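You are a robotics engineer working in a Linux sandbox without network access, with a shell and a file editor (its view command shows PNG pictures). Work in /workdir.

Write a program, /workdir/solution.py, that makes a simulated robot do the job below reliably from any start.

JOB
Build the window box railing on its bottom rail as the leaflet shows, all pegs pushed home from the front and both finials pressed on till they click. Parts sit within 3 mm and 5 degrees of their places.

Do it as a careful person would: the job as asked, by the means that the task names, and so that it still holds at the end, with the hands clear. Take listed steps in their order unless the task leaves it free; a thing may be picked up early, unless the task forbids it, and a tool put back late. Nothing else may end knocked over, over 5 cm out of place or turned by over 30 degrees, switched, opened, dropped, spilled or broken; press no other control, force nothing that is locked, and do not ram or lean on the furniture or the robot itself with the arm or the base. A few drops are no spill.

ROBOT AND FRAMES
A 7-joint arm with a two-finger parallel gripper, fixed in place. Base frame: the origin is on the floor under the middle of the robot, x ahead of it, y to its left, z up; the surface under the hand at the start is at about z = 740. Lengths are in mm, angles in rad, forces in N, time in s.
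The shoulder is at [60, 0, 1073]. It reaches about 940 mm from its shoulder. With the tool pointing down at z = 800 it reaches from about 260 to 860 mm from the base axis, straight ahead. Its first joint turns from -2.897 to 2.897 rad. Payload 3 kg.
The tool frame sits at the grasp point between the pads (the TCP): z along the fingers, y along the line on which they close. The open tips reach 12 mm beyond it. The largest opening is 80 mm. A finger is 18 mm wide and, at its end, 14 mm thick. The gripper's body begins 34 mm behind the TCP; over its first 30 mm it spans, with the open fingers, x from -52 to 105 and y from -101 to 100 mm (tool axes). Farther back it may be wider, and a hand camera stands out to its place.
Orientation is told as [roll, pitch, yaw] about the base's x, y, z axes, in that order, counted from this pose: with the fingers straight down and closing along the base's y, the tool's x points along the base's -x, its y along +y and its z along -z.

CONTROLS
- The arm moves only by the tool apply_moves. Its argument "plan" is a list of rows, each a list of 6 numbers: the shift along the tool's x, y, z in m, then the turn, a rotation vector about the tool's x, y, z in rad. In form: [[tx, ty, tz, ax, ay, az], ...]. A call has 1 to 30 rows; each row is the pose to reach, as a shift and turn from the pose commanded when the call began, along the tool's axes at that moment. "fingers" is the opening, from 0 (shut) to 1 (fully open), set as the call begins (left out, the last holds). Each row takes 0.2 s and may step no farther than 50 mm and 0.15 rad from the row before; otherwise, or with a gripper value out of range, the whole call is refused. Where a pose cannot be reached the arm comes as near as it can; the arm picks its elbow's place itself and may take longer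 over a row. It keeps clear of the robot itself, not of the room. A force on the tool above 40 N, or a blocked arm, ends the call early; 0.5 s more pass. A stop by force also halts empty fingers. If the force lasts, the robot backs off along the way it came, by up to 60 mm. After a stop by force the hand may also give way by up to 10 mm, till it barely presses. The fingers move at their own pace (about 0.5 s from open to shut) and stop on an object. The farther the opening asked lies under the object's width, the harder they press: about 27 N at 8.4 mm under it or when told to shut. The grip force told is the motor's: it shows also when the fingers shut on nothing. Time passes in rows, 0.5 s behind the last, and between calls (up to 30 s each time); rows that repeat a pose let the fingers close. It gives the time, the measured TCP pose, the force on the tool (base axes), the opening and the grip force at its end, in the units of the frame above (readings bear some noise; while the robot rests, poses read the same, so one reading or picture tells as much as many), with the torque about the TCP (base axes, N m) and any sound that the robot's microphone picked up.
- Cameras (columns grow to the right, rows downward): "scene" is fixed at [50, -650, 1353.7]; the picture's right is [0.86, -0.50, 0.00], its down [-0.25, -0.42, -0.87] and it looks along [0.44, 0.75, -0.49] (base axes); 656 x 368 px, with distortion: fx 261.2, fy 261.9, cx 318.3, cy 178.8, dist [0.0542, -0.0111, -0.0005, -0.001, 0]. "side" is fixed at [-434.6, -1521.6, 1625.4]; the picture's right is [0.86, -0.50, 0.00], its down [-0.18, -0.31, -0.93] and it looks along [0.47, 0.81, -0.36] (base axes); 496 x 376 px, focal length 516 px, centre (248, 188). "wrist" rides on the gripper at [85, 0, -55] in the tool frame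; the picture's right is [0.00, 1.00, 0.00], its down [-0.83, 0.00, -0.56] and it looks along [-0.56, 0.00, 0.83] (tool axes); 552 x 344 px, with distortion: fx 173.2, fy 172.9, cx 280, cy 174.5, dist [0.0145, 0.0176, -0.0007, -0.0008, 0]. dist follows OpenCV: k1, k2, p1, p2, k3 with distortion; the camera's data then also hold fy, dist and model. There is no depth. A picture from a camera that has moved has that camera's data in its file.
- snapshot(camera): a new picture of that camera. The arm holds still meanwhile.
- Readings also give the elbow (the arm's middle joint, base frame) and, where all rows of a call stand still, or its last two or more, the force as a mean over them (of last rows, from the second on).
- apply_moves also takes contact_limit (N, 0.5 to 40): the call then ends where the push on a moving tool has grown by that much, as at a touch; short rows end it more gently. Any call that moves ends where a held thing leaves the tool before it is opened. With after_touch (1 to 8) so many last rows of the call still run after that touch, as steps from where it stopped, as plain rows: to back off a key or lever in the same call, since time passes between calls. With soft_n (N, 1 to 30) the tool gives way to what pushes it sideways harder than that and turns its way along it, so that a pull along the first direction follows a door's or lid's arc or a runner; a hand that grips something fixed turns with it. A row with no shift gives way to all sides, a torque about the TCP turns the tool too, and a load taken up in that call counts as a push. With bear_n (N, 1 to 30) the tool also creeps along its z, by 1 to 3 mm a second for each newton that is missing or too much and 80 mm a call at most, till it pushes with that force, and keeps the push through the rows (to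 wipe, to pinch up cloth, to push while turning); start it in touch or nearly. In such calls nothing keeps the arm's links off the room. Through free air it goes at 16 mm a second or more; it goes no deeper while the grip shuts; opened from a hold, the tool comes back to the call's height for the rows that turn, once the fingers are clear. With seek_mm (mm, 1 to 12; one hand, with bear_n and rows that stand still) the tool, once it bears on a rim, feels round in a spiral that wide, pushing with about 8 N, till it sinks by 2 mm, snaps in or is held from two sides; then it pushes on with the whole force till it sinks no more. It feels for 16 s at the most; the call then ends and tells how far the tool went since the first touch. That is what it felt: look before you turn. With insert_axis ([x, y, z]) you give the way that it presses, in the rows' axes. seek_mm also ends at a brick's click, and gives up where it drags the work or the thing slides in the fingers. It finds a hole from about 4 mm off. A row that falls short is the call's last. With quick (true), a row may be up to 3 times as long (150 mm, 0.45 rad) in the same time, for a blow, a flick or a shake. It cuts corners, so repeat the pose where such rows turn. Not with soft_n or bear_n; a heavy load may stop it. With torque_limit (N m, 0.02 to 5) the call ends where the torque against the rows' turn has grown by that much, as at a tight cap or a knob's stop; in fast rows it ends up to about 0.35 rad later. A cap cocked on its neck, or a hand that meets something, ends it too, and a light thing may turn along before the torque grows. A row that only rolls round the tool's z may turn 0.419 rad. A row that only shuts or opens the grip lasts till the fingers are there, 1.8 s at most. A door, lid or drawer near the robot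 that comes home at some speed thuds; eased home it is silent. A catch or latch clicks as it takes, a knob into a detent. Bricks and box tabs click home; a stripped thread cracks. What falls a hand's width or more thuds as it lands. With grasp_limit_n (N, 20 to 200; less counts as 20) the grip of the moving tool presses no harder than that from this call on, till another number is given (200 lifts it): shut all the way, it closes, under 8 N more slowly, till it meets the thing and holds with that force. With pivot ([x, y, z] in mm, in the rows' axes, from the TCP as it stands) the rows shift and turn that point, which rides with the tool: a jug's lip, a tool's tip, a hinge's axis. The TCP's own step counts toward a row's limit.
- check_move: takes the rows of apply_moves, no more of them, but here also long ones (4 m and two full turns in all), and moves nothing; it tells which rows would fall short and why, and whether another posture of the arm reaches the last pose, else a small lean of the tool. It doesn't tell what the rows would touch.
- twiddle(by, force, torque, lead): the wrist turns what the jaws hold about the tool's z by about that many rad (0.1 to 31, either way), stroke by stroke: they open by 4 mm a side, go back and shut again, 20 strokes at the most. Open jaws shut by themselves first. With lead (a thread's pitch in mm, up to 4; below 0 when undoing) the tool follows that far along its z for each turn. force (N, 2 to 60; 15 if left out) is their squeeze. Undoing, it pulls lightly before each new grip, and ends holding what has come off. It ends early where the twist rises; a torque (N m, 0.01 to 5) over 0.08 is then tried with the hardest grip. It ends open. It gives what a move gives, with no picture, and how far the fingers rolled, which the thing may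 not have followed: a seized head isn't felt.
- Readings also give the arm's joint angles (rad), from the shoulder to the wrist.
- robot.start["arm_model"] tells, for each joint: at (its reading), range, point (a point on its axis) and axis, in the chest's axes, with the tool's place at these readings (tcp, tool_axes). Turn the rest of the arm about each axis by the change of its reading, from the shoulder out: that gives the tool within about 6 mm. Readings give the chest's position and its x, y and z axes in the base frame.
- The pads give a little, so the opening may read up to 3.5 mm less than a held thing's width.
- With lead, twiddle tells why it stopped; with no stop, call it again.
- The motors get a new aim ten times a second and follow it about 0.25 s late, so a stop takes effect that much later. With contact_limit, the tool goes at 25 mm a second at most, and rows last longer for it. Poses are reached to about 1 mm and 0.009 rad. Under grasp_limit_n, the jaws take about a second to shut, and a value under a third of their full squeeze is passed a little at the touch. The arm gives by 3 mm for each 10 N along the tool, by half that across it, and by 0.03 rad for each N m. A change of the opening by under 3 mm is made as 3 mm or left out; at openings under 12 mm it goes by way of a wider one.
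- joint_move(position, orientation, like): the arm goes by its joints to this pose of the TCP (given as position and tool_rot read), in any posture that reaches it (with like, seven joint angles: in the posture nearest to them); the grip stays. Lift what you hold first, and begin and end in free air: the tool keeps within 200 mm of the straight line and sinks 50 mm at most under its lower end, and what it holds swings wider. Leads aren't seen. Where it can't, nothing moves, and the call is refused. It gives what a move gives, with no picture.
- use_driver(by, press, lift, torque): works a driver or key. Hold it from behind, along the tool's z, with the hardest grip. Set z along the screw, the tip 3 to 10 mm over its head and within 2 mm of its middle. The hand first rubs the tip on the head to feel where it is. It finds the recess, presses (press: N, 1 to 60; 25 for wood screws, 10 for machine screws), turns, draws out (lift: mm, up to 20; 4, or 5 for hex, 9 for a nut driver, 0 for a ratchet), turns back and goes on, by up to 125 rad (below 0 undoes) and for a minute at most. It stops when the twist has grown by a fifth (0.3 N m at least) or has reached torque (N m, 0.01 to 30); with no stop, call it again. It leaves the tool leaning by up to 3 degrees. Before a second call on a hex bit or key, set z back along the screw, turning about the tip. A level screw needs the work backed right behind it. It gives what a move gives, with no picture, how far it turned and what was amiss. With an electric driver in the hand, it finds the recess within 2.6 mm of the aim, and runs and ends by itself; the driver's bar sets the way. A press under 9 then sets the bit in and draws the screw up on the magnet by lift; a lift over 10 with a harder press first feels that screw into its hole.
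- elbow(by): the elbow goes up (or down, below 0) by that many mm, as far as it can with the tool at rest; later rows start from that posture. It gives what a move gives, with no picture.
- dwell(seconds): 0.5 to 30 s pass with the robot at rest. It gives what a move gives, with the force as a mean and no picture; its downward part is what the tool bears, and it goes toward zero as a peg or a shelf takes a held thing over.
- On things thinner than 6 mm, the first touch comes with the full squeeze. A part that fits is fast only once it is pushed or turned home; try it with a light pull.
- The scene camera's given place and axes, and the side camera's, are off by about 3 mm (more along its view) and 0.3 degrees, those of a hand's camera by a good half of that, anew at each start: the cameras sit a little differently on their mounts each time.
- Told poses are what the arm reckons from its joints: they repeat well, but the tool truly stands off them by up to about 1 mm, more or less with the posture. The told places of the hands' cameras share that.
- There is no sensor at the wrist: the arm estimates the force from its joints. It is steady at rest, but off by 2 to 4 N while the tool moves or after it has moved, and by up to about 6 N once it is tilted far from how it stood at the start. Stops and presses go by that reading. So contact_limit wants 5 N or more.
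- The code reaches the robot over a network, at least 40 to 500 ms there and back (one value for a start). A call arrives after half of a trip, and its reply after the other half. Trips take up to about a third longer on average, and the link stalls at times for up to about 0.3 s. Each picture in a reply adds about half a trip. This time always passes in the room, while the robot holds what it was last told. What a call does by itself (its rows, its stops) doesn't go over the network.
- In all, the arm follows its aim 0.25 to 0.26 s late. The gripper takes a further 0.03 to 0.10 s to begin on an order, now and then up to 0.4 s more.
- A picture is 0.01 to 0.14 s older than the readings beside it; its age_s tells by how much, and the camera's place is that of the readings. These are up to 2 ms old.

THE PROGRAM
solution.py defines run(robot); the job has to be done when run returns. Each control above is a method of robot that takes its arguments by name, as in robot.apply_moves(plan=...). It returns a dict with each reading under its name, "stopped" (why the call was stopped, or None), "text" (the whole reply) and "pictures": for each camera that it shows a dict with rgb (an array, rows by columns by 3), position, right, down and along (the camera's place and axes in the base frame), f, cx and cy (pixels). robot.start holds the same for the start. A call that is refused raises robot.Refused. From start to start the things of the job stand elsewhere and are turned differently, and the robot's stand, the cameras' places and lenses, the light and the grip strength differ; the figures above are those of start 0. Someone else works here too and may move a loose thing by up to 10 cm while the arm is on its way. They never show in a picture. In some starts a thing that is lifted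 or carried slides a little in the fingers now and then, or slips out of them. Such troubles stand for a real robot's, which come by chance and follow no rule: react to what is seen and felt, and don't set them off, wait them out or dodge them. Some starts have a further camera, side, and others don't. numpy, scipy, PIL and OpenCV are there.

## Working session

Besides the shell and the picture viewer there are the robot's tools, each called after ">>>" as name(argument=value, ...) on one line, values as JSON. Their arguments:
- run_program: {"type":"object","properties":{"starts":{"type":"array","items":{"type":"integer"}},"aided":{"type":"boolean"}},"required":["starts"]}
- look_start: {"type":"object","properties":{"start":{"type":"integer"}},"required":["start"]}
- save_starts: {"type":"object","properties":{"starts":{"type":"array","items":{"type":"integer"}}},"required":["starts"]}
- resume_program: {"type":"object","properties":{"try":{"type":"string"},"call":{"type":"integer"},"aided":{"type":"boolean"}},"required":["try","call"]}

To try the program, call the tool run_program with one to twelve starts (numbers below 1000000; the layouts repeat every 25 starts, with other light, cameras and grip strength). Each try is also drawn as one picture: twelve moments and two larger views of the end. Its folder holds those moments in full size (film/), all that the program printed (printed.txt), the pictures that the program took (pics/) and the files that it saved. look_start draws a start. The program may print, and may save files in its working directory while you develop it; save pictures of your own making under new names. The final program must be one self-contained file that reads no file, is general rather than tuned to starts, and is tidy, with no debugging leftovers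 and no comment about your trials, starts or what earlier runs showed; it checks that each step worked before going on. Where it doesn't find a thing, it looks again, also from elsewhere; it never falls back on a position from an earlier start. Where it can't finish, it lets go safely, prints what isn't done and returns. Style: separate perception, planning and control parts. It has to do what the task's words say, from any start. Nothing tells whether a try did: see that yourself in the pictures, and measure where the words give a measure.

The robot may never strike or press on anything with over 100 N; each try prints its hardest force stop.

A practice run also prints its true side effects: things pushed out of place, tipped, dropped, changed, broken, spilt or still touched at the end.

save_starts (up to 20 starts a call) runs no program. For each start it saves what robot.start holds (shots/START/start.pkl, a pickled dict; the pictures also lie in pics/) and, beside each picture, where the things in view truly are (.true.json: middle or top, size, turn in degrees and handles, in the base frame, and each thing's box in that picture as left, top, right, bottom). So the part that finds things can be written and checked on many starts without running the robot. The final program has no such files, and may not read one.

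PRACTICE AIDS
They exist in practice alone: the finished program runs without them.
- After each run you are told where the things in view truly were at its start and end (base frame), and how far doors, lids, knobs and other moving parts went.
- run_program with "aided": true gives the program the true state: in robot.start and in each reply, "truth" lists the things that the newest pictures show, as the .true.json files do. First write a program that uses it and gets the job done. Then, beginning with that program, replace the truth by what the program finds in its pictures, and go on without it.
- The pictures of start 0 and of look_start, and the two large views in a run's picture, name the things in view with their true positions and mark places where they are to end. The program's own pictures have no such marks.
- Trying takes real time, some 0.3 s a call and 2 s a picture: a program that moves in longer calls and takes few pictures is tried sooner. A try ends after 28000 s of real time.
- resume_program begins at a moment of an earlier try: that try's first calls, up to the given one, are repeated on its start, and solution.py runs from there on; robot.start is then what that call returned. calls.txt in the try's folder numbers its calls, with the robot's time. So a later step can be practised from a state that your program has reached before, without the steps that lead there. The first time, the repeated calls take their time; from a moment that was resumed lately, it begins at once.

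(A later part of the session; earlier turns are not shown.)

```bash
cd /workdir && cat src/a_geometry.py src/b_models.py
```

```text
"""Build the window box railing on its bottom rail, in the order of the leaflet.

The file has five parts: geometry (poses and solids), models (the kit, the bench and the
hand), perception, planning and control. Lengths are in mm, angles in rad, and a pose is a
4 x 4 matrix.
"""
import itertools
from contextlib import contextmanager, suppress
from dataclasses import dataclass, field
from functools import lru_cache

import cv2
import numpy as np
from scipy import linalg, ndimage
from scipy.spatial.transform import Rotation

# ======================================================================================
# GEOMETRY
# ======================================================================================

X, Y, Z = np.eye(3)
DEG = np.pi / 180


def unit(v):
    v = np.asarray(v, float)
    return v / np.maximum(np.linalg.norm(v, axis=-1, keepdims=True), 1e-12)


def cross(a, b):
    return np.stack([a[..., 1] * b[..., 2] - a[..., 2] * b[..., 1],
                     a[..., 2] * b[..., 0] - a[..., 0] * b[..., 2],
                     a[..., 0] * b[..., 1] - a[..., 1] * b[..., 0]], -1)


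def pose(rotation=np.eye(3), position=(0, 0, 0)):
    """A pose, or a stack of poses, from rotation matrices and positions."""
    rotation, position = np.asarray(rotation, float), np.asarray(position, float)
    result = np.zeros(np.broadcast_shapes(rotation.shape[:-2], position.shape[:-1]) + (4, 4))
    result[..., :3, :3], result[..., :3, 3], result[..., 3, 3] = rotation, position, 1
    return result


def shift(x=0.0, y=0.0, z=0.0):
    result = np.eye(4)
    result[:3, 3] = x, y, z
    return result


def turn(rotation_vector):
    return pose(Rotation.from_rotvec(rotation_vector).as_matrix())


def inverse(frame):
    back = np.swapaxes(frame[..., :3, :3], -1, -2)
    return pose(back, -(back @ frame[..., :3, 3:])[..., 0])


def place(frame, points):
    """Points given in a frame, told in that frame's parent."""
    return np.asarray(points, float) @ frame[:3, :3].T + frame[:3, 3]


def from_twist(twist):
    """The pose that six numbers stand for: a shift and a rotation vector."""
    twist = np.asarray(twist, float)
    return pose(Rotation.from_rotvec(twist[..., 3:]).as_matrix(), twist[..., :3])


def to_twist(frame):
    return np.concatenate([frame[..., :3, 3],
                           Rotation.from_matrix(frame[..., :3, :3]).as_rotvec()], -1)


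def apart(a, b):
    """Distance and angle between two poses."""
    twist = to_twist(inverse(a) @ b)
    return np.linalg.norm(twist[..., :3], axis=-1), np.linalg.norm(twist[..., 3:], axis=-1)


def between(a, b, share):
    """The poses that lie the given shares of the straight way from a to b."""
    return a @ from_twist(np.multiply.outer(share, to_twist(inverse(a) @ b)))


def moved(frame, offset):
    """The pose shifted along its parent's axes."""
    return shift(*offset) @ frame


def rectangle(half_x, half_y, z=0.0):
    return np.array([[half_x, -half_y, z], [half_x, half_y, z],
                     [-half_x, half_y, z], [-half_x, -half_y, z]], float)


def circle(radius, z=0.0, corners=16):
    angle = (np.arange(corners) + 0.5) * 2 * np.pi / corners
    radius = radius * np.pi / (corners * np.sin(np.pi / corners))
    return np.c_[radius * np.cos(angle), radius * np.sin(angle), np.full(corners, z)]


OUTLINE, CREASE, RIM = range(3)


def sample_edges(edges):
    """Points along (start, end, ...) edges, with their directions and further data."""
    rows = []
    for start, end, *data in edges:
        length = np.linalg.norm(end - start)
        count = int(np.clip(length / 3.1, 1 if length < 4.5 else 4, 6 + length / 9.1))
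        rows += [(start + (end - start) * (i + 1) / (count + 1), unit(end - start), *data)
                 for i in range(count)]
    return [np.array(column) for column in zip(*rows)]


class Loft:
    """A convex solid that joins a stack of rings; its edges may be slightly rounded."""

    def __init__(self, rings, material, at=np.eye(4), rounding=0.0):
        rings = np.array([place(at, ring) for ring in rings])
        levels, corners = rings.shape[:2]
        following = np.roll(rings, -1, 1)
        sides = unit(cross(following[:-1] - rings[:-1], rings[1:] - rings[:-1]))
        axis = at[:3, 2]
        self.material, self.rounding = material, rounding
        self.vertices = rings.reshape(-1, 3)
        self.normals = np.vstack([sides.reshape(-1, 3), -axis, axis])
        anchors = np.vstack([rings[:-1].reshape(-1, 3), rings[0, 0], rings[-1, 0]])
        self.offsets = (self.normals * anchors).sum(1)
        edges = []
        for level, k in itertools.product(range(levels), range(corners)):
            below = sides[level - 1, k] if level else -axis
            above = sides[level, k] if level < levels - 1 else axis
            edges.append((rings[level, k], following[level, k], below, above))
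            if level < levels - 1:
                edges.append((rings[level, k], rings[level + 1, k], sides[level, k - 1], above))
        self.points, self.tangents, self.left, self.right = sample_edges(edges)
        self.bluntness = (self.left * self.right).sum(1)

    def distance(self, points):
        return (points @ self.normals.T - self.offsets).max(1)

    def hit(self, eye, rays):
        """How far along each ray the solid is met; infinite where it is missed."""
        slope = self.normals @ rays.T
        slope[slope == 0] = 1e-12
        reach = (self.offsets - self.normals @ eye)[:, None] / slope
        enter = np.where(slope < 0, reach, 0).max(0)
        leave = np.where(slope > 0, reach, np.inf).min(0)
        return np.where(enter < leave, enter, np.inf)

    def edges(self, eye):
        """Edge samples: points, tangents, outward directions, kinds, and which face the eye."""
        sight = unit(eye - self.points)
        left, right = (sight * self.left).sum(1), (sight * self.right).sum(1)
        outline = (left > 0) != (right > 0)
        near = np.linalg.norm(eye - self.points, axis=1) < 130
        crease = (self.bluntness < np.where(near, 0.85, 0.5)) & (np.minimum(left, right) > 0.2)
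        middle, across = unit(self.left + self.right), unit(cross(sight, self.tangents))
        grazed = across * np.sign((across * middle).sum(1, keepdims=True))
        inward = middle / (middle * self.left).sum(1, keepdims=True)
        points = self.points + self.rounding * (np.where(outline[:, None], grazed, middle) - inward)
        return points, self.tangents, middle, np.where(outline, OUTLINE, CREASE), outline | crease


class Ball:
    """A sphere, with the same methods as a Loft."""

    def __init__(self, radius, centre, material):
        self.radius, self.centre, self.material = radius, np.array(centre, float), material
        self.vertices = self.centre + radius * np.vstack([np.eye(3), -np.eye(3)])

    def distance(self, points):
        return np.linalg.norm(points - self.centre, axis=1) - self.radius

    def hit(self, eye, rays):
        offset = self.centre - eye
        along, square = rays @ offset, (rays * rays).sum(1)
        root = along ** 2 - square * (offset @ offset - self.radius ** 2)
        return np.where((root > 0) & (along > 0), (along - np.sqrt(abs(root))) / square, np.inf)

    def edges(self, eye):
        sight = unit(eye - self.centre)
        sine = min(self.radius / np.linalg.norm(eye - self.centre), 1.0)
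        side = unit(cross(sight, np.eye(3)[np.argmin(abs(sight))]))
        ring = unit(circle(1.0, corners=32)) @ np.array([side, cross(sight, side), sight])
        outward = sine * sight + np.sqrt(1 - sine ** 2) * ring
        return (self.centre + self.radius * outward, cross(sight, ring), outward,
                np.full(len(ring), OUTLINE), np.ones(len(ring), bool))


class Opening:
    """The rim of a hole in a flat face, which looks along the z of its pose."""

    def __init__(self, ring, material, at):
        ring = place(at, ring)
        self.material, self.normal = material, at[:3, 2]
        self.points, self.tangents = sample_edges(zip(ring, np.roll(ring, -1, 0)))

    def edges(self, eye):
        facing = unit(eye - self.points) @ self.normal > 0.3
        return (self.points, self.tangents, cross(self.normal, self.tangents),
                np.full(len(facing), RIM), facing)


def brick(low, high, material, rounding=0.0):
    """A solid box between two corners."""
    half, middle = (np.array(high) - low) / 2, (np.array(high) + low) / 2
    return Loft([rectangle(*half[:2], -half[2]), rectangle(*half)], material, shift(*middle), rounding)


class Shape:
    """What a thing looks like: convex solids, and the openings in their faces."""

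    def __init__(self, solids, openings=()):
        self.solids, self.openings = list(solids), list(openings)
        self.vertices = np.vstack([solid.vertices for solid in self.solids])
        self.bounds = brick(self.vertices.min(0), self.vertices.max(0), None)

    def hit(self, eye, rays):
        """How far along each ray the shape is met, and on which material."""
        depth, material = np.full(len(rays), np.inf), np.zeros(len(rays), int)
        near = np.flatnonzero(np.isfinite(self.bounds.hit(eye, rays)))
        for solid in self.solids if len(near) else ():
            reach = solid.hit(eye, rays[near])
            nearer = reach < depth[near]
            depth[near[nearer]], material[near[nearer]] = reach[nearer], solid.material
        return depth, material

    def edges(self, eye):
        """Edge samples that face the eye: points, tangents, outward ways, kinds, materials."""
        rows = []
        for item in self.solids + self.openings:
            *data, shown = item.edges(eye)
            if item in self.solids:
                for other in self.solids:
                    if other is not item:
                        shown = shown & (other.distance(data[0]) > 0.3)
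            rows.append([column[shown] for column in data] + [np.full(shown.sum(), item.material)])
        return [np.concatenate(column) for column in zip(*rows)]


class Table:
    """For dataclasses whose fields are arrays of one length: they are indexed and joined row by row."""

    def __bool__(self):
        return True

    def __len__(self):
        return len(next(iter(vars(self).values())))

    def __getitem__(self, index):
        return type(self)(*(column[index] for column in vars(self).values()))

    def __add__(self, other):
        return type(self)(*map(np.concatenate, zip(vars(self).values(), vars(other).values())))


@dataclass
class Boxes(Table):
    """Boxes with rounded edges: the pose and half size of each one's core, and a radius round it."""
    poses: np.ndarray
    halves: np.ndarray
    radii: np.ndarray

    @staticmethod
    def between(*corners):
        """Boxes from (low corner, high corner) or (low corner, high corner, radius of the edges)."""
        low, high = (np.array([box[k] for box in corners], float) for k in (0, 1))
        radii = np.array([box[2] if len(box) > 2 else 0.0 for box in corners], float)
        return Boxes(pose(position=(low + high) / 2), (high - low) / 2 - radii[:, None], radii)

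    @staticmethod
    def rods(starts, ends, radii):
        along = unit(ends - starts)
        side = unit(cross(along, np.roll(along, 1, -1) * [1, -1, 1] + [0.3, 0.1, 0.2]))
        halves = np.linalg.norm(ends - starts, axis=-1)[..., None] / 2 * Z
        return Boxes(pose(np.stack([side, cross(along, side), along], -1), (starts + ends) / 2), halves, np.array(radii))

    def at(self, frames):
        """The boxes carried to a pose, or to each of a stack of poses."""
        return Boxes(frames[..., None, :, :] @ self.poses, self.halves, self.radii)

    def extents(self):
        """Half sizes of the upright boxes that hold these."""
        return (abs(self.poses[..., :3, :3]) @ self.halves[..., None])[..., 0] + self.radii[..., None]

    def contain(self, points):
        return np.any([np.linalg.norm(np.maximum(abs(place(inverse(frame), points)) - half, 0), axis=-1) <= radius
                       for frame, half, radius in zip(self.poses, self.halves, self.radii)], 0)

    def clearance(self, others, most=15.0):
        """The least gap, up to most, to some other boxes: one figure for each pose of a stack."""
        poses = self.poses.reshape(-1, *self.poses.shape[-3:])
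        halves = np.broadcast_to(self.halves, poses.shape[:2] + (3,))
        centres, extents = poses[..., :3, 3], self.extents().reshape(halves.shape) + most
        result = np.full(len(poses), most)
        for frame, half, radius, extent in zip(others.poses, others.halves, others.radii, others.extents()):
            stack, box = np.nonzero((abs(centres - frame[:3, 3]) < extents + extent).all(-1))
            if len(stack):
                gaps = separation(inverse(frame) @ poses[stack, box], halves[stack, box], half)
                np.minimum.at(result, stack, gaps - self.radii[box] - radius)
        return result


def separation(poses, halves, half):
    """Gaps between boxes at these poses and one box at the origin, by separating axes."""
    own = poses[:, :3, :3].transpose(0, 2, 1)
    centres = poses[:, None, :3, 3]
    nearest = np.clip(centres, -half, half)
    nearest -= centres + np.clip(((nearest - centres) * own).sum(2), -halves, halves)[:, None] @ own
    crossed = cross(own[:, :, None], np.eye(3)).reshape(-1, 9, 3)
    axes = unit(np.concatenate([np.broadcast_to(np.eye(3), own.shape), own, crossed, nearest], 1) + 1e-7)
    reach = abs(axes) @ half + (abs(axes @ poses[:, :3, :3]) * halves[:, None]).sum(2)
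    return (abs((axes * centres).sum(2)) - reach).max(1)


# ======================================================================================
# MODELS
# The bench frame has its origin on the bench top under the middle of the bottom rail,
# x to the back, y to the left and z up. A part's frame has these axes once it is built in.
# ======================================================================================

OTHER, GREEN, BROWN, TAN, RED, CREAM, BLACK, PAPER, HAND = range(9)

RAIL_HALF_WIDTH, RAIL_HALF_LENGTH, RAIL_BOTTOM, RAIL_TOP = 22.0, 230.0, 18.0, 62.0
POST_YS = (200.0, -200.0)
SLOT_YS = tuple(51.0 * k for k in range(-3, 4))
POST_SHOULDERS, POST_HOLES = (-67.5, 55.5), (-84.5, 70.5)
POST_HEIGHT = RAIL_TOP - POST_SHOULDERS[0]
TOP_RAIL_HEIGHT = POST_HEIGHT + POST_HOLES[1]
BOARD_HEIGHT = RAIL_TOP - 22.0 + 78.0
FINIAL_HEIGHT = POST_HEIGHT + 86.0 + 24.0
PEG_SHOULDER = -12.5
BLOCK_TOP, BLOCK_HOLES = 40.0, ((45.0, -302.0), (45.0, -378.0))
RACK_FLOOR, RACK_TOP = 6.0, 26.0
RACK_SLOTS = tuple(itertools.product((-150.0, -90.0, -30.0, 30.0), (300.0, 370.0)))
CRADLE_YS = tuple(-281.0 - 36.0 * k for k in range(4))
BENCH_LOW, BENCH_HIGH = np.array([-290.0, -435.0]), np.array([303.0, 560.0])

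FACE_FRONT, FACE_BACK = turn(-90 * DEG * Y), turn(90 * DEG * Y)
HALF_TURN = turn(np.pi * Z)
TOOL_DOWN = turn(np.pi * Y)
WIDEST, FINGER_TIP = 80.0, 12.2


def both_faces(ring, material, at, half_thickness):
    """The two openings of a hole that runs through a part from front to back."""
< truncated lines 349-360 >
...ES[0]), RAIL_HALF_WIDTH)
    return Shape(solids, openings)


def post_shape():
    low, high = POST_SHOULDERS
    return Shape(
        [brick((-17, -17, low), (17, 17, high), BROWN, 2.1),
         Loft([rectangle(5, 8, -100.5), rectangle(8, 11, -96.5), rectangle(8, 11, low)], BROWN),
         Loft([rectangle(8, 11, high), rectangle(8, 11, 82), rectangle(5.3, 8.3, 86)], BROWN),
         Loft([circle(4.9, 86), circle(4.9, 97.5), circle(3.2, 100.3)], TAN)],
        [opening for z in POST_HOLES for opening in both_faces(circle(4.5), BROWN, shift(z=z), 8)])


def peg_shape():
    return Shape([Loft([circle(8, -30), circle(8, PEG_SHOULDER)], TAN, FACE_BACK),
                  Loft([circle(4, PEG_SHOULDER), circle(4, 26.5), circle(1.4, 30.5)], TAN, FACE_BACK)])


def board_shape(material, half_cutout):
    """A board with chamfered ends; half_cutout is one side of its motif, from foot to top."""
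    motif = [(z, y, 0) for y, z in half_cutout]
    motif += [(z, -y, 0) for y, z in half_cutout[-2:0:-1]]
    return Shape([Loft([rectangle(3.5, 21.5, -78), rectangle(5, 23, -75),
                        rectangle(5, 23, 75), rectangle(2.5, 20.5, 78)], material)],
                 both_faces(np.array(motif[::-1], float), material, np.eye(4), 5))


def top_rail_shape():
    openings = []
    for y in POST_YS:
        openings.append(Opening(rectangle(8.5, 11.5), BROWN, shift(0, y, 15)))
        openings += both_faces(circle(4.4), BROWN, shift(y=y), RAIL_HALF_WIDTH)
    openings.append(Opening(rectangle(10, 181), BROWN, shift(z=-15) @ TOOL_DOWN))
    return Shape([brick((-RAIL_HALF_WIDTH, -RAIL_HALF_LENGTH, -15),
                        (RAIL_HALF_WIDTH, RAIL_HALF_LENGTH, 15), BROWN)], openings)


def finial_shape():
    return Shape([Ball(17, (0, 0, 7), RED), Loft([circle(14, -24), circle(14, -7)], RED)])


HEART_MOTIF = ((0, 1), (12.3, 16), (12.3, 23), (6.5, 27.5), (0, 22))
FIR_MOTIF = ((0, -4), (2.3, -4), (2.3, 1.5), (13, 1.5), (6, 13), (8.5, 13), (0, 34))

LANDMARKS = [
    bottom_rail_shape(),
    Shape([brick((19, -405, 0), (71, -275, BLOCK_TOP), TAN)],
          [Opening(rectangle(9, 12), TAN, shift(*hole, BLOCK_TOP)) for hole in BLOCK_HOLES]),
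    Shape([brick((-190, y - 10, 0), (-120, y + 10, 12), TAN) for y in (-150, 150)]),
    Shape([brick((-170, 265, 0), (50, 405, RACK_TOP), TAN)]),
]
PEG_TRAY = Shape([brick((-97, -405, 0), (-30, -265, 3), BLACK)]
                 + [brick((-66, y - 7, 3), (-38, y + 7, 19), BLACK) for y in CRADLE_YS])
BENCH_TOP = Shape([brick((*BENCH_LOW, -20), (BENCH_HIGH[0], 1500, 0), GREEN)])
NEIGHBOUR = Shape([brick((-30, 488, 0), (BENCH_HIGH[0], 1500, 160), OTHER),
                   brick((60, 520, 160), (BENCH_HIGH[0], 1500, 340), OTHER)])
FIXTURES = LANDMARKS + [PEG_TRAY, BENCH_TOP, NEIGHBOUR]

HAND_BODY = Shape([brick((-23, -104, -130), (23, 104, -36), HAND)])
FINGER = Shape([Loft([rectangle(9.4, 8.6, -9) + 7.8 * Y, rectangle(9, 7.4, 12) + 6.8 * Y], HAND),
                Loft([rectangle(10.8, 8, -26) + 18.5 * Y, rectangle(9.4, 5, -8) + 12 * Y], HAND),
                Loft([rectangle(10.8, 13, -45) + 13.5 * Y, rectangle(10.8, 8, -24) + 18.5 * Y], HAND)])


FIXED_BOXES = Boxes.between(
    ((*BENCH_LOW, -60), (BENCH_HIGH[0], 1500, 0)),
    ((-RAIL_HALF_WIDTH, -RAIL_HALF_LENGTH, RAIL_BOTTOM), (RAIL_HALF_WIDTH, RAIL_HALF_LENGTH, RAIL_TOP)),
    *(((-55, y - 16, 0), (55, y + 16, 30)) for y in (-130, 130)),
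    *(((-190, y - 10, 0), (-120, y + 10, 12)) for y in (-150, 150)),
    ((19, -405, 0), (71, -275, BLOCK_TOP)),
    ((-170, 265, 0), (50, 405, RACK_TOP)),
    ((-97, -405, 0), (-30, -265, 3)),
    *(((-66, y - 7, 0), (-38, y + 7, 19)) for y in CRADLE_YS),
    ((-30, 488, 0), (BENCH_HIGH[0], 1500, 160)), ((50, 500, 0), (BENCH_HIGH[0], 1500, 360)),
    ((335, 100, -700), (1200, 1500, 1500)), ((560, -1500, -700), (1200, 100, 1500)),
    ((-600, -1500, -700), (1200, -620, 60)), ((-600, -1500, 0), (1200, -720, 300)),
)
UNSEEN_BOXES = Boxes.between(((*BENCH_LOW, 0), (*BENCH_HIGH, 205)), ((200, -300, 0), (320, 320, 275)))

CAMERA = shift(85, 0, -55) @ pose(np.array([Y, -unit([0.83, 0, 0.56]), unit([-0.56, 0, 0.83])]).T)
HAND_BOXES = Boxes.between(
    ((-20, -103, -62), (20, 103, -34), 4), ((-32, -103, -100), (32, 103, -58), 8),
    ((-52, -17, -82), (-20, 17, -45)), ((-47, -90, -165), (47, 47, -100), 15),
) + Boxes.between(((-17, -14, -24), (17, 14, 0))).at(CAMERA) + Boxes.rods(
    np.array([[88.0, 0, -76]]), np.array([[35.0, 0, -105]]), [14.0])
FINGER_BOXES = Boxes.between(((-9.2, 0, -8), (9.2, 14, FINGER_TIP), 1), ((-10.6, 0, -38), (10.6, 26.5, -24), 1)) + (
    Boxes.between(((-9.8, -12, -39), (9.8, 0, -1.5), 1)).at(shift(0, 14, FINGER_TIP) @ turn(18 * DEG * X)))
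PAD_POINTS = np.mgrid[-7.5:8:3, 0:1, -4:12:3].reshape(3, -1).T


def jaws(tools, opening):
    """The poses of the two fingers, each with its pad's face in its own x-z plane."""
    out = pose(position=np.multiply.outer(np.divide(opening, 2), Y))
    return tools @ out, tools @ HALF_TURN @ out


def hand_clearance(tools, opening, obstacles, most=15.0):
    return np.min([HAND_BOXES.at(tools).clearance(obstacles, most)]
                  + [FINGER_BOXES.at(jaw).clearance(obstacles, most) for jaw in jaws(tools, opening)], 0)


def turns_about(axis, count):
    return turn(np.outer(np.arange(count) * 2 * np.pi / count, axis))


def slides(axis, farthest):
    return pose(position=np.outer(np.arange(-farthest, farthest + 1, 6), axis))


@dataclass
class Grasps(Table):
    """Ways to put the hand to a part, in the part's frame."""
    tool: np.ndarray
    width: np.ndarray
    cost: np.ndarray


def pinches(boxes, *families, step=10):
    """Grasps from all sides of a part that leave the hand clear of it and the pads well on it.

    A family is the axis that the fingers close along, the part's width there, the points to
    aim at, and how far short of them the tool may stay.
    """
    rows = []
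    for closing, width, centres, depths in families:
        level = pose(np.array([cross(closing, Z), closing, Z]).T)
        rows += [(shift(*centre) @ level @ spin @ shift(z=-depth), width, depth / 20 + np.linalg.norm(centre) / 300)
                 for centre in centres for depth in depths for spin in turns_about(Y, 360 // step)]
    grasps = Grasps(*map(np.array, zip(*rows)))
    pads = PAD_POINTS @ grasps.tool[:, :3, :3].transpose(0, 2, 1) + grasps.tool[:, None, :3, 3]
    cover = boxes.contain(pads).mean(1)
    grasps.cost += 1 - cover
    return grasps[(cover > 0.13) & (hand_clearance(grasps.tool, grasps.width + 6, boxes) > 2.2)]


def rough_pinches(boxes, tools):
    """Grasps that meet a part at a slant or at its very end: good enough to get it out of a tight spot."""
    tools = tools.reshape(-1, 4, 4)
    points = np.mgrid[-10:11:5, -39:40:1.0, -8:13:5].reshape(3, -1).T
    inside = boxes.contain(points @ tools[:, :3, :3].transpose(0, 2, 1) + tools[:, None, :3, 3])
    grasps = Grasps(tools, 2 * (inside * abs(points[:, 1])).max(1) + 1, np.zeros(len(tools)))
    return grasps[inside.any(1) & (hand_clearance(tools, grasps.width + 6, boxes) > 1.5)]


def presses_from_above(*points):
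    """The shut fingertips set flat on some points."""
    tools = np.array([shift(*point) @ spin @ TOOL_DOWN @ shift(z=-FINGER_TIP)
                      for point in points for spin in turns_about(Z, 8)])
    return Grasps(tools, np.zeros(len(tools)), np.zeros(len(tools)))


def presses_on_head():
    """The foremost edge or corner of the shut fingertips set against a peg's head."""
    tilts = np.arange(10, 51, 10) * DEG
    tools = (turn(np.outer(-tilts, Y))[:, None] @ turns_about(Z, 16) @ TOOL_DOWN).reshape(-1, 4, 4)
    corners = rectangle(9, 14, FINGER_TIP) @ tools[:, :3, :3].transpose(0, 2, 1)
    foremost = corners[..., :1] > corners[..., :1].max(1, keepdims=True) - 0.5
    tools[:, :3, 3] = (-30, 0, -1.5) - (corners * foremost).sum(1) / foremost.sum(1)
    return Grasps(tools, np.zeros(len(tools)), np.repeat(abs(tilts - 0.5), 16) + 1.2 * abs(tools[:, 0, 1]))


@dataclass(eq=False)
class Kind:
    """A kind of part in the kit."""
    name: str
    count: int
    shape: Shape
    boxes: Boxes             # its bulk, for keeping clear of it
    symmetries: np.ndarray   # the turns that leave it as it is
    end_for_end: np.ndarray
    lookalikes: list         # series of further changes of pose that leave it looking much the same
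    rests: list              # the attitudes in which it is found on a level top, the steadiest first
    grasps: Grasps = None
    presses: Grasps = None
    rough: Grasps = None


UPSIDE_DOWN, ON_ITS_SIDE = turn(np.pi * X), turn(90 * DEG * X)


def post_kind():
    low, high = POST_SHOULDERS
    boxes = Boxes.between(((-17, -17, low), (17, 17, high)), ((-8, -11, -100.5), (8, 11, 86)),
                          ((-5, -5, 86), (5, 5, 100.5), 2))
    body = np.outer([-52, -34, -16, 0, 14, 28, 36, 44], Z)
    grasps = pinches(boxes, (X, 34, body, (0, 7, 14)), (Y, 34, body, (0, 7, 14)),
                     (X, 16, [74 * Z, -84 * Z], (0, 5)), (Y, 22, [74 * Z, -84 * Z], (0, 5)))
    level = pinches(boxes, (X, 34, np.outer([-50, -20, 10, 38, 92], Z), (0, 7)), step=20).tool
    return Kind("post", 2, post_shape(), boxes, turns_about(Z, 2), shift(z=low + high) @ UPSIDE_DOWN,
                [slides(Z, 30), turns_about(Z, 24)[:12], slides(Z, 6)], [FACE_FRONT, ON_ITS_SIDE, np.eye(4)],
                grasps, presses_from_above(100.5 * Z), rough_pinches(boxes, turns_about(Z, 16)[:8, None] @ level))


def peg_kind():
    boxes = Boxes.between(((-31.5, -8, -8), (PEG_SHOULDER + 1.5, 8, 8), 7.5), ((PEG_SHOULDER, -4, -4), (30.5, 4, 4), 4))
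    grasps = pinches(boxes, (Y, 16, np.outer([-21, -25], X), (0, 3, 5.5, 8)), step=5)
    level = pinches(boxes, (Y, 16, [-21 * X], (5.5, 8)), step=15).tool
    skews = turn(np.outer([-45, -30, -15, 15, 30, 45], DEG * Z))
    return Kind("peg", 4, peg_shape(), boxes, turns_about(X, 36), HALF_TURN, [], [turn(5 * DEG * Y)],
                grasps, presses_on_head(), rough_pinches(boxes, level[:, None] @ skews))


def board_kind(name, count, material, motif):
    boxes = Boxes.between(((-5, -23, -78), (5, 23, 78)))
    grasps = pinches(boxes, (X, 10, [66 * Z], (0, 4)), (Y, 46, np.outer([66, 45, 0], Z), (0, 9, 13, 17)))
    return Kind(name, count, board_shape(material, motif), boxes, turns_about(Z, 2), UPSIDE_DOWN, [slides(Z, 18)],
                [FACE_FRONT, np.eye(4)], grasps, presses_from_above(78 * Z))


def top_rail_kind():
    boxes = Boxes.between(((-RAIL_HALF_WIDTH, -RAIL_HALF_LENGTH, -15), (RAIL_HALF_WIDTH, RAIL_HALF_LENGTH, 15)))
    grasps = pinches(boxes, (X, 44, np.outer([-24, 0, 24], Y), (0, 6)), step=15)
    return Kind("top rail", 1, top_rail_shape(), boxes, turns_about(Z, 2), UPSIDE_DOWN, [slides(Y, 54)],
                [np.eye(4)], grasps, presses_from_above(15 * Z))


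def finial_kind():
    boxes = Boxes.between(((-17, -17, -10), (17, 17, 24), 17), ((-14, -14, -24), (14, 14, -7), 4))
    return Kind("finial", 2, finial_shape(), boxes, turns_about(Z, 24), UPSIDE_DOWN, [],
                [np.eye(4), turn(85 * DEG * Y)], pinches(boxes, (Y, 34, [7 * Z], (0, 3, 6)), step=5),
                presses_from_above(24 * Z))


def leaflet_kind():
    """The leaflet on its stand: not a part of the kit, but it stands loose on the bench."""
    sheet = shift(-100) @ turn(33 * DEG * Y)
    shape = Shape([Loft([rectangle(2, 212), rectangle(2, 212, 317)], PAPER, sheet), brick((-96, -208, 0), (96, 208, 2), PAPER)])
    boxes = Boxes.between(((-6, -215, 0), (12, 215, 322))).at(sheet) + Boxes.between(
        ((-98, -211, 0), (100, 211, 3)), ((20, -211, 0), (100, 211, 170)))
    return Kind("leaflet", 1, shape, boxes, np.eye(4)[None], np.eye(4), [], [np.eye(4)])


LEAFLET, LEAFLET_PLACE = leaflet_kind(), shift(180)
POST, PEG, TOP_RAIL, FINIAL = post_kind(), peg_kind(), top_rail_kind(), finial_kind()
HEART, FIR = board_kind("heart board", 4, RED, HEART_MOTIF), board_kind("fir board", 3, CREAM, FIR_MOTIF)
KINDS = TOP_RAIL, POST, FINIAL, HEART, FIR, PEG


@dataclass(eq=False)
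class Seat:
    """A place for a part, and how the part gets into it."""
    pose: np.ndarray
    way: np.ndarray = field(default_factory=lambda: -Z)  # the direction in which it goes in
    depth: float = 0.0    # how far it travels from the mouth till it is home
    hover: float = 14.0   # how far before the mouth it is lined up
    short: float = 0.0    # how far from home it is let go, to be pressed home afterwards
    force: float = 7.0    # the push that sets it in
    fast: bool = False    # whether it must be pressed home
    catch: float = 2.5    # how far off the middle the mouth still takes it

    @property
    def travel(self):
        """The shift from where the part is let go back to where it is lined up."""
        return -self.way * (self.depth + self.hover - self.short)

    def backed(self, distance):
        return moved(self.pose, -distance * self.way)

    def misfit(self, part):
        """How far a part is from home: along the way in, across it, and as an angle."""
        offset = (self.pose - part.pose)[:3, 3]
        along = offset @ self.way
        angle = apart(self.pose @ part.kind.symmetries, part.pose)[1].min()
        if len(part.kind.symmetries) > 2:
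            angle = np.arccos(np.clip(self.way @ part.pose[:3, :3] @ self.way, -1, 1))
        return along, np.linalg.norm(offset - along * self.way), angle

    def holds(self, part):
        """Whether a part has entered this seat, home or not."""
        along, across, angle = self.misfit(part)
        return -6 < along < self.depth - 3 and across < 7 and angle < 12 * DEG


def peg_seats(height):
    return [Seat(shift(-RAIL_HALF_WIDTH - PEG_SHOULDER, y, height), X, 43, 6, 22, 14, True) for y in POST_YS]


def board_seats(ys):
    return [Seat(shift(0, y, BOARD_HEIGHT), depth=22, force=12, catch=1.8) for y in ys]


STEPS = (
    ("posts", POST, [Seat(shift(0, y, POST_HEIGHT), depth=33, force=16, catch=3.2) for y in POST_YS]),
    ("lower pegs", PEG, peg_seats(POST_HEIGHT + POST_HOLES[0])),
    ("heart boards", HEART, board_seats(SLOT_YS[::2])),
    ("fir boards", FIR, board_seats(SLOT_YS[1::2])),
    ("top rail", TOP_RAIL, [Seat(shift(z=TOP_RAIL_HEIGHT), depth=45, force=16, catch=3.2)]),
    ("upper pegs", PEG, peg_seats(TOP_RAIL_HEIGHT)),
    ("finials", FINIAL, [Seat(shift(0, y, FINIAL_HEIGHT), depth=14.5, force=14, fast=True) for y in POST_YS]),
)
SEATS = {kind: [seat for _, other, seats in STEPS if other is kind for seat in seats] for kind in KINDS}
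RACK_SEATS = [Seat(shift(x, y, RACK_FLOOR + 78), depth=RACK_TOP - RACK_FLOOR, force=12) for x, y in RACK_SLOTS]
BLOCK_SEATS = [Seat(shift(x, y, BLOCK_TOP - POST_SHOULDERS[0]), depth=33, force=16) for x, y in BLOCK_HOLES]
TRAY_PLACES = [shift(-62.8, y, 20.3) for y in CRADLE_YS]
WORKROOM = Boxes.between(((-125, -262, 0), (75, 262, 270)))
HOLDERS = {POST: BLOCK_SEATS, HEART: RACK_SEATS, FIR: RACK_SEATS, TOP_RAIL: [Seat(shift(-164, 0, 27))]}
```

```bash
cd /workdir && cat src/d_planning.py
```

```text
# ======================================================================================
# PLANNING
# ======================================================================================

class Kinematics:
    """The arm's forward and inverse kinematics, for whole stacks of postures at once."""

    def __init__(self, start, frame=np.eye(4)):
        model = start["arm_model"]
        chest = inverse(frame) @ pose(np.array(start["chest axes"]).T, start["chest position"])
        self.zero = np.array(model["at"])
        self.low, self.high = np.array(model["range"]).T
        self.points = place(chest, model["point"])
        self.axes = unit(np.array(model["axis"]) @ chest[:3, :3].T)
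        tool_axes = Rotation.from_matrix(np.array(model["tool_axes"]).T).as_matrix()
        self.tool = chest @ pose(tool_axes, model["tcp"])
        self.skews = np.array([cross(np.eye(3), axis) for axis in self.axes])

    def chain(self, joints):
        """The tool's poses, and a point on each joint's axis with that axis."""
        angles = (np.atleast_2d(joints) - self.zero)[..., None, None]
        turns = np.eye(3) + np.sin(angles) * self.skews + (1 - np.cos(angles)) * (self.skews @ self.skews)
        frames = pose(turns, self.points - (turns @ self.points[..., None])[..., 0])
        for k in range(1, 7):
            frames[:, k] = frames[:, k - 1] @ frames[:, k]
        points = (frames[..., :3, :3] @ self.points[..., None])[..., 0] + frames[..., :3, 3]
        axes = (frames[..., :3, :3] @ self.axes[..., None])[..., 0]
        return frames[:, 6] @ self.tool, points, axes

    def forward(self, joints):
        tools = self.chain(joints)[0]
        return tools if np.ndim(joints) > 1 else tools[0]

    def room(self, joints):
        """How far the joint nearest to the end of its range is from it."""
        return np.minimum(joints - self.low, self.high - joints).min(-1)

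    def solve(self, targets, seeds, rounds=30, ease=0.0):
        """Postures near the seeds that reach the targets, and which of them do."""
        joints = np.array(np.broadcast_to(seeds, (len(targets), 7)), float)
        for count in range(rounds + 1):
            tools, points, axes = self.chain(joints)
            spin = Rotation.from_matrix(targets[:, :3, :3] @ tools[:, :3, :3].transpose(0, 2, 1))
            error = np.c_[(targets[:, :3, 3] - tools[:, :3, 3]) / 400, spin.as_rotvec()]
            if count == rounds:
                return joints, np.linalg.norm(error, axis=1) < 2e-3
            columns = np.concatenate([cross(axes, tools[:, None, :3, 3] - points) / 400, axes], 2)
            push = np.maximum(0.5 - (joints - self.low), 0) - np.maximum(0.5 - (self.high - joints), 0)
            push *= ease * (count < rounds - 5)
            error -= (columns * push[..., None]).sum(1)
            free = np.clip(np.minimum(joints - self.low, self.high - joints) / 0.3, 0.02, 1)[..., None]
            gram = columns.transpose(0, 2, 1) @ (free * columns) + 5e-4 * np.eye(6)
            step = push + ((free * columns) @ np.linalg.solve(gram, error[..., None]))[..., 0]
            step /= np.maximum(1, abs(step).max(1, keepdims=True) / 0.45)
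            joints = np.clip(joints + step, self.low, self.high)

    def seeds(self, targets):
        """For each target some postures, with the elbow up, to begin solving from."""
        first = np.array([(0, 0.2, 0, 2.0, roll, 1.2, spin) for roll in (-1.4, 0, 1.4) for spin in (-2.6, -0.8, 1.0)])
        ahead, aim = self.tool[:2, 3] - self.points[0, :2], targets[:, :2, 3] - self.points[0, :2]
        bearing = self.zero[0] + np.angle((aim @ [1, 1j]) / (ahead @ [1, 1j]))
        return first + bearing[:, None, None] * np.eye(7)[0]

    def strain(self, joints):
        """How awkward postures are: near the ends of the ranges, or with the elbow swung out."""
        near = np.maximum(0.45 - np.minimum(joints - self.low, self.high - joints), 0)
        return (8 * (near ** 2).sum(-1) + 0.25 * joints[..., 2] ** 2 + 0.06 * joints[..., 4] ** 2
                + 2 * np.maximum(-0.5 - joints[..., 1], 0) + 2 * np.maximum(0.7 - joints[..., 3], 0))

    def links(self, joints):
        """The bulk of the forearm and wrist."""
        tools, points, axes = self.chain(joints)
        wrist, across, neck = points[:, 5], axes[:, 5], tools[:, :3, 3] - 207 * tools[:, :3, 2]
        starts = [points[:, 3], wrist - 60 * across, wrist, neck + 40 * tools[:, :3, 2]]
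        ends = [wrist, wrist + 60 * across, neck, neck - 15 * tools[:, :3, 2]]
        return Boxes.rods(np.stack(starts, 1), np.stack(ends, 1), [65.0, 55.0, 50.0, 50.0])

    def stand(self):
        """The bulk of the arm's own foot and the plate under it."""
        shoulder = self.points[0]
        return Boxes.rods(np.array([shoulder - 600 * Z] * 2), np.array([shoulder, shoulder - 450 * Z]), [95.0, 150.0])


@dataclass
class Holds(Table):
    """Grasps on a part at a given pose."""
    grasp: np.ndarray    # which of the kind's grasps
    tool: np.ndarray
    width: np.ndarray
    cost: np.ndarray
    joints: np.ndarray


@dataclass
class Transfer:
    """A part, a seat for it, and one grasp that serves at both ends; without a seat it is only taken up."""
    part: Part
    lift: np.ndarray     # the shift that takes the part out of where it lies
    cost: float
    pick: Holds
    put: Holds = None
    seat: Seat = None


STAND_OFF, LEAST_GAP, FINGER_PLAY = 50.0, 0.7, 4.5
FAR_AWAY = shift(z=-2000)


class Planner:
    """Finds grasps, postures and routes that keep the arm clear of everything it knows of."""

    def __init__(self, kinematics, parts, random):
        self.arm, self.parts, self.random = kinematics, parts, random
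        self.shunned = []    # poses of the tool that have led to a setback
        self.fixed = FIXED_BOXES + kinematics.stand()

    def obstacles(self, but=None):
        """The bulk of everything but one part, the bench top first."""
        if not self.parts:
            return self.fixed + UNSEEN_BOXES
        return sum((part.kind.boxes.at(part.pose) for part in self.parts if part is not but), self.fixed)

    def holds(self, grasps, symmetries, frame, travel, obstacles, among=slice(None), least=LEAST_GAP, backing=0.0):
        """The grasps on a part at a pose with which the hand can come, go, and shift by travel."""
        numbers = np.arange(len(grasps))[among]
        tools = (frame @ symmetries[:, None] @ grasps.tool[numbers]).reshape(-1, 4, 4)
        numbers = np.tile(numbers, len(symmetries))
        holds = Holds(numbers, tools, grasps.width[numbers], np.full(len(tools), 8.0), np.zeros((len(tools), 7)))
        holds = holds[tools[:, 2, 2] < 0.2]
        for back, share in ((0, 0), (0, 1), (1, 0), (0, 0.5), (0.6, 0), (0.3, 0)):
            tools = moved(holds.tool, share * travel + (back > 0) * backing) @ shift(z=-back * STAND_OFF)
            gap = hand_clearance(tools, holds.width + FINGER_PLAY * (holds.width > 0), obstacles, 8.0)
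            holds.cost = np.minimum(holds.cost, gap)
            holds = holds[gap > least]
        holds.cost = 2.5 * np.exp(-holds.cost / 2) + grasps.cost[holds.grasp] / 2 + 0.6 * (1 + holds.tool[:, 2, 2])
        for tool in self.shunned if len(holds) else ():
            distance, angle = apart(tool, holds.tool)
            holds.cost += 1.5 * ((distance < 25) & (angle < 0.3))
        return holds

    def reach(self, holds, travel, obstacles):
        """The holds that the arm can take and leave again, once for each posture that does it."""
        seeds = self.arm.seeds(holds.tool)
        holds = holds[np.repeat(np.arange(len(holds)), seeds.shape[1])]
        if len(holds):
            holds.joints, solved = self.arm.solve(holds.tool, seeds.reshape(-1, 7), 24, ease=0.5)
            holds = holds[solved & (self.arm.room(holds.joints) > 0.1)]
        for offset, back in ((0, 0), (travel, 0), (0, STAND_OFF)):
            if len(holds):
                joints, solved = self.arm.solve(moved(holds.tool, offset * np.ones(3)) @ shift(z=-back), holds.joints, 5)
                holds.cost = holds.cost + self.arm.strain(joints) / 3
                holds = holds[solved & (self.arm.room(joints) > 0.08) & (self.arm.links(joints).clearance(obstacles) > 8)]
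        return holds

    def way_out(self, part):
        """A shift that takes a part out of where it lies without carrying anything along, or None."""
        for seat in HOLDERS.get(part.kind, []) + SEATS[part.kind]:
            if seat.holds(part):
                return -seat.way * (seat.depth + seat.hover - max(seat.misfit(part)[0], 0))
        obstacles = self.obstacles(part)
        length = part.pose[:3, np.ptp(part.shape.vertices, axis=0).argmax()]
        for way in (Z, unit(Z + length), unit(Z - length), unit(Z + 4 * length), unit(Z - 4 * length)):
            path = part.kind.boxes.at(pose(position=np.outer(np.arange(0, 41, 5), way)) @ part.pose)
            gaps = np.array([path.clearance(obstacles[k:k + 1], 3.0) for k in range(len(obstacles))])
            if (gaps.min(1) > np.minimum(gaps[:, 0], 0) - 1.5).all():
                return 40 * way
        return None

    def pair(self, picks, puts, travels, obstacles):
        """The cheapest pick and put that share a grasp and that the arm can reach, or None."""
        def cheapest(holds):
            costs = np.full(1 + max(picks.grasp.max(initial=0), puts.grasp.max(initial=0)), np.inf)
            np.minimum.at(costs, holds.grasp, holds.cost)
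            return costs

        bound, best = cheapest(picks) + cheapest(puts), None
        order = np.argsort(bound)[:np.isfinite(bound).sum()]
        for chunk in np.split(order, [8, 24, 56, 120, 250]):
            if not len(chunk) or (best and bound[chunk[0]] + 0.7 > best[0]):
                break
            pick, put = (self.reach(few_of_each(holds[np.isin(holds.grasp, chunk)]), travel, obstacles)
                         for holds, travel in zip((picks, puts), travels))
            cost = pick.cost[:, None] + put.cost + 0.12 * np.linalg.norm(pick.joints[:, None] - put.joints, axis=2)
            cost[pick.grasp[:, None] != put.grasp] = np.inf
            if cost.min(initial=np.inf) < (best[0] if best else np.inf):
                row, column = np.unravel_index(cost.argmin(), cost.shape)
                best = cost.min(), pick[row], put[column]
        return best

    def seat_holds(self, part, seat, obstacles, among=slice(None)):
        return self.holds(part.kind.grasps, part.kind.symmetries, seat.backed(seat.short), seat.travel, obstacles, among)

    def picks(self, part, grasps=None):
        """The holds on a part where it lies, and the shift that lifts it out."""
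        lift = self.way_out(part)
        among = slice(0) if lift is None else slice(None)
        return self.holds(grasps or part.kind.grasps, part.kind.symmetries, part.pose, Z if lift is None else lift,
                          self.obstacles(part), among), lift

    def direct(self, part, seats):
        """The best way to bring a part with a single grasp to the first of some seats that allows one, or None."""
        (picks, lift), obstacles = self.picks(part), self.obstacles(part)
        for seat in seats if len(picks) else ():
            puts = self.seat_holds(part, seat, obstacles, np.unique(picks.grasp))
            if best := self.pair(picks, puts, (lift, seat.travel), obstacles):
                return Transfer(part, lift, *best, seat)
        return None

    def stations(self, part, count=150, lasting=False, as_it_is=False):
        """Free places to set a part down in, the roomiest and nearest first; lasting ones are out of the way."""
        kind, obstacles = part.kind, self.obstacles(part)[1:]
        rests = np.array([pose(part.pose[:3, :3])] if as_it_is else kind.rests[:2 if kind is POST else 1])
        poses = random_yaws(self.random, 4000) @ rests[self.random.integers(len(rests), size=4000)]
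        poses[:, :2, 3] = self.random.uniform(BENCH_LOW, (BENCH_HIGH[0], 450), (len(poses), 2))
        poses[:, 2, 3] = -(poses[:, 2, :3] @ kind.shape.vertices.T).min(1)
        corners = kind.shape.bounds.vertices @ poses[:, :2, :3].transpose(0, 2, 1) + poses[:, None, :2, 3]
        rim = np.minimum(corners - BENCH_LOW, BENCH_HIGH - corners).min((1, 2))
        gap = np.minimum(kind.boxes.at(poses).clearance(obstacles + WORKROOM if lasting else obstacles, 60.0), rim + 5)
        cost = np.linalg.norm(poses[:, :2, 3] - part.pose[:2, 3], axis=1) / 8 - gap
        free = [Seat(poses[k]) for k in np.argsort(cost) if gap[k] > 18][:count]
        holders = [seat for seat in HOLDERS.get(kind, [])
                   if all(np.linalg.norm((other.pose - seat.pose)[:2, 3]) > 25 for other in self.parts if other is not part)
                   and (apart(seat.pose, part.pose)[0] > 6 or seat.misfit(part)[2] > 3 * DEG)]
        return free[:count // 2] + holders + free[count // 2:] if kind is POST else holders + free

    def by_station(self, part, seats):
        """The first half of a way to one of some seats on which the part is set down and taken anew."""
        (picks, lift), obstacles, found = self.picks(part), self.obstacles(part), []
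        ends = [self.seat_holds(part, seat, obstacles) for seat in seats]
        onward = np.unique(np.concatenate([puts.grasp for puts in ends]))
        for station in self.stations(part) if len(picks) and len(onward) else ():
            puts = self.seat_holds(part, station, obstacles, np.unique(picks.grasp))
            again = self.seat_holds(part, station, obstacles, onward) if len(puts) else puts
            first = len(again) and self.pair(picks, puts, (lift, station.travel), obstacles)
            seconds = [self.pair(again, last, (station.travel, seat.travel), obstacles)
                       for seat, last in zip(seats, ends) if first]
            if any(seconds):
                cost = first[0] + min(second[0] for second in seconds if second)
                found.append(Transfer(part, lift, cost, *first[1:], station))
                if len(found) == 4:
                    break
        return min(found, key=lambda transfer: transfer.cost, default=None)

    @contextmanager
    def imagining(self, poses):
        """Plan for a while as if some parts had other poses."""
        real = {part: part.pose for part in poses}
        for part, frame in poses.items():
            part.pose = frame
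        try:
            yield
        finally:
            for part, frame in real.items():
                part.pose = frame

    def loose_near(self, frames, distance):
        """The loose parts of the kit that come within a distance of some poses, the nearest first."""
        spots = np.array(frames)[:, :3, 3]
        nearness = {part: np.linalg.norm(place(part.pose, part.shape.bounds.points)[:, None] - spots, axis=2).min()
                    for part in self.parts if not part.built and part.kind is not LEAFLET}
        return [part for part in sorted(nearness, key=nearness.get) if nearness[part] < distance]

    def take_up(self, part, grasps=None):
        """The best way just to take a part up, or None."""
        picks, lift = self.picks(part, grasps)
        best = self.best_hold(picks, lift, self.obstacles(part)) if len(picks) else None
        return best and Transfer(part, lift, best.cost, best)

    def aside(self, part):
        """A way to get a part to where it is out of the way, or None."""
        return (self.direct(part, self.stations(part, 40, lasting=True)) or self.take_up(part)
                or (part.kind.rough and self.take_up(part, part.kind.rough)))

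    def pick_cost(self, part):
        """The cost of the best hold on a part where it lies; infinite where there is none."""
        return getattr(self.take_up(part), "cost", np.inf)

    def seat_cost(self, part, seat):
        """The cost of the best hold on a part in a seat, with the press that follows; infinite where there is none."""
        obstacles = self.obstacles(part)
        holds = [self.best_hold(self.seat_holds(part, seat, obstacles), seat.travel, obstacles)]
        holds += [self.press(part, seat, seat.short)] if seat.fast else []
        return sum(hold.cost if hold else np.inf for hold in holds)

    def clearing(self, part, seat, worth):
        """A way to set aside a loose part that makes another dearer to take or to put in its seat, or None."""
        for frame, cost in ((seat.pose, lambda: self.seat_cost(part, seat)), (part.pose, lambda: self.pick_cost(part))):
            before = cost()
            for other in self.loose_near([frame], 140) if before > worth else ():
                with self.imagining({} if other is part else {other: FAR_AWAY}):
                    gain = min(before, 99) - cost()
                if gain > worth and (transfer := self.aside(other)):
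                    return transfer
        return None

    def in_good_time(self, part, seat):
        """A way to set aside a loose part that would be hard to take once another is in its seat, or None."""
        near = self.loose_near([seat.pose], 140 + np.ptp(part.shape.vertices[:, 1]) / 2)
        for other in (other for other in near if other is not part):
            rest = {loose: FAR_AWAY for loose in self.loose_near([other.pose], np.inf) if loose is not other}
            with self.imagining(rest | {part: seat.pose}):
                later = self.pick_cost(other)
            with self.imagining(rest):
                harder = later > 3 and later >= self.pick_cost(other) + 1.5
            if harder and (transfer := self.aside(other)):
                return transfer
        return None

    def next_transfer(self, kind, seat):
        """What to move next so that a part of a kind gets to a seat, or None."""
        def cheapest(way):
            return min(filter(None, map(way, loose)), key=lambda transfer: transfer.cost, default=None)

        loose = [part for part in self.parts if part.kind is kind and not part.built]
        if best := cheapest(lambda part: self.direct(part, [seat])):
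            return self.clearing(best.part, seat, 2.5) or self.in_good_time(best.part, seat) or best
        return (cheapest(lambda part: self.clearing(part, seat, 20.0)) or cheapest(lambda part: self.by_station(part, [seat]))
                or cheapest(lambda part: self.clearing(part, seat, 0.2)) or cheapest(self.aside))

    def best_hold(self, holds, travel, obstacles, joints=None):
        """The cheapest of some holds, for an arm that may come from a given posture, or None."""
        for batch in np.split(np.argsort(holds.cost), [30, 100]):
            if len(found := self.reach(holds[batch[::1 + len(batch) // 200]], travel, obstacles)):
                way = 0 if joints is None else np.linalg.norm(found.joints - joints, axis=1)
                return found[np.argmin(found.cost + 0.15 * way)]
        return None

    def put(self, part, grip, width, seat, joints):
        """How to bring a part to a seat with the grip that the hand has on it, or None."""
        grasp, obstacles = Grasps(inverse(grip)[None], np.array([width]), np.zeros(1)), self.obstacles(part)
        holds = self.holds(grasp, part.kind.symmetries, seat.backed(seat.short), seat.travel, obstacles, least=-1.0)
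        return self.best_hold(holds, seat.travel, obstacles, joints)

    def set_down(self, part, grip, width, joints):
        """A free place for the part in the hand and how to bring it there, or None."""
        for lasting, as_it_is in ((True, False), (False, False), (False, True)):
            for station in self.stations(part, 60, lasting, as_it_is):
                if put := self.put(part, grip, width, station, joints):
                    return station, put
        return None

    def press(self, part, seat, distance, joints=None):
        """How to press a part home over a distance with the shut fingertips, or None."""
        obstacles, symmetries = self.obstacles(part), part.kind.symmetries[::-(-len(part.kind.symmetries) // 18)]
        travel = -(distance + seat.hover) * seat.way
        holds = self.holds(part.kind.presses, symmetries, seat.pose, travel, obstacles, backing=travel)
        return self.best_hold(holds, travel, obstacles, joints)

    def vantage(self, target, distance, elevation, azimuth, joints):
        """A posture from which the wrist camera looks at a point about as asked, or None."""
        changes = np.array(list(itertools.product((0, 40, 80), (0, -10, 10, -20), (0, -15, 15, -35, 35))))
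        tools = np.array([viewpoint(target, *(change + (distance, elevation, azimuth))) for change in changes])
        blank = np.zeros(len(tools), int)
        holds = Holds(blank, tools, blank, abs(changes) @ (0.012, 0.04, 0.03), np.zeros((len(tools), 7)))
        obstacles = self.obstacles()
        return self.best_hold(holds[hand_clearance(tools, WIDEST, obstacles, 25.0) > 20], np.zeros(3), obstacles, joints)

    def opening(self, tool, width, part):
        """How wide to open round a part: wide enough to be sure of it, as far as there is room."""
        openings = width + np.arange(14, FINGER_PLAY - 0.1, -0.5)
        frames, obstacles = between(tool, tool @ shift(z=-30), np.linspace(0, 1, 4)), self.obstacles(part)
        gaps = np.array([min(FINGER_BOXES.at(jaw).clearance(obstacles[1:]).min() for jaw in jaws(frames, opening))
                         for opening in openings])
        return openings[np.argmax(np.minimum(gaps, (openings - width) / 3))]

    def posture(self, tool, near):
        return self.arm.solve(tool[None], near, 10)[0][0]

    def in_line(self, start, tool, joints):
        """Whether a pose is so near that the arm can go straight to it, in the posture that it has."""
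        distance, angle = apart(self.arm.forward(start), tool)
        return distance < 14 and angle < 0.12 and abs(self.posture(tool, joints) - start).max() < 0.5

    def route(self, start, goal, opening, load=None, but=None):
        """A way between two postures: up in a straight line, across through some postures, and down.

        load is the bulk of what the hand carries, in the tool's frame. Gives the postures of the
        way across, or None.
        """
        obstacles, ends = self.obstacles(but), np.array([start, goal])
        tools = self.arm.forward(ends)

        def gaps(frames, most):
            gap = hand_clearance(frames, opening, obstacles, most)
            return gap if load is None else np.minimum(gap, load.at(frames).clearance(obstacles, most))

        def ladder(tool, joints):
            """The postures on a straight way up from one, as far as it is free, and their heights."""
            best = []
            for way in unit([Z, 2 * Z - tool[:3, 2], Z - tool[:3, 2], Z - X, Z + X, 0.3 * Z - tool[:3, 2]]):
                frames = pose(position=np.outer(np.arange(0, 400, 8.0), way)) @ tool
                postures, solved = self.arm.solve(frames, joints, 14)
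                gap = gaps(frames, 3.0)
                free = np.cumprod(solved & (self.arm.room(postures) > 0.05) & (gap > min(gap[0], 2.0) - 0.7))
                best = max(best, postures[:max(1, free.sum()):4], key=len)
                if tool[2, 3] + 32 * way[2] * (len(best) - 1) > 360:
                    break
            return best, self.arm.forward(best)[:, 2, 3]

        ladders = [ladder(tool, joints) for tool, joints in zip(tools, ends)]
        bulges = np.array([(0, 0, 0), (-100, 0, 0), (0, 0, 90), (-90, 0, 130), (0, 0, 200)])
        for margin, height in itertools.product((25.0, 10.0, 4.0), tools[:, 2, 3].min() + np.arange(0, 400, 32)):
            raised = np.array([postures[(heights[:-1] < height - 1).sum()] for postures, heights in ladders])
            tops = self.arm.forward(raised)
            for bulge in bulges if gaps(tops, margin).min() >= margin else ():
                share = np.linspace(0, 1, max(2 + 2 * bulge.any(), 2 + int(np.ptp(raised, axis=0).max() / 0.7)))[:, None]
                postures = raised[0] + share * (raised[1] - raised[0])
                frames = self.arm.forward(postures)
                frames[:, :3, 3] = tops[0, :3, 3] + share * np.diff(tops[:, :3, 3], axis=0) + np.sin(np.pi * share) * bulge
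                bent, solved = self.arm.solve(frames, postures, 10)
                postures = np.where((solved & (self.arm.room(bent) > 0.05))[:, None], bent, postures)
                path = np.concatenate([np.linspace(a, b, 20) for a, b in zip(postures, postures[1:])])
                if gaps(self.arm.forward(path), margin).min() >= margin and self.arm.links(path).clearance(obstacles).min() > 8:
                    return postures
        return None


def few_of_each(holds, count=5):
    """The cheapest few holds for each grasp."""
    holds = holds[np.lexsort((holds.cost, holds.grasp))]
    return holds[np.arange(len(holds)) - np.searchsorted(holds.grasp, holds.grasp) < count]


def settled_grasp(kind, grasp, opening):
    """The grasp that a rough one has become, told by the opening that the fingers have stopped at."""
    fitting = kind.grasps.tool[abs(kind.grasps.width - 0.7 - opening) < 2.2]
    if not len(fitting):
        return grasp
    tools = (kind.symmetries[:, None] @ fitting).reshape(-1, 4, 4)
    distance, angle = apart(grasp, tools)
    return tools[np.argmin(distance + 40 * angle)]


def viewpoint(target, distance, elevation, azimuth):
    """The tool's pose from which the wrist camera looks at a point; at azimuth 0 it looks to the back."""
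    tilt = turn(azimuth * DEG * Z) @ turn((elevation - 56) * DEG * Y) @ TOOL_DOWN
    camera = tilt @ CAMERA
    return moved(tilt, np.array(target) - camera[:3, 3] - distance * camera[:3, 2])
```

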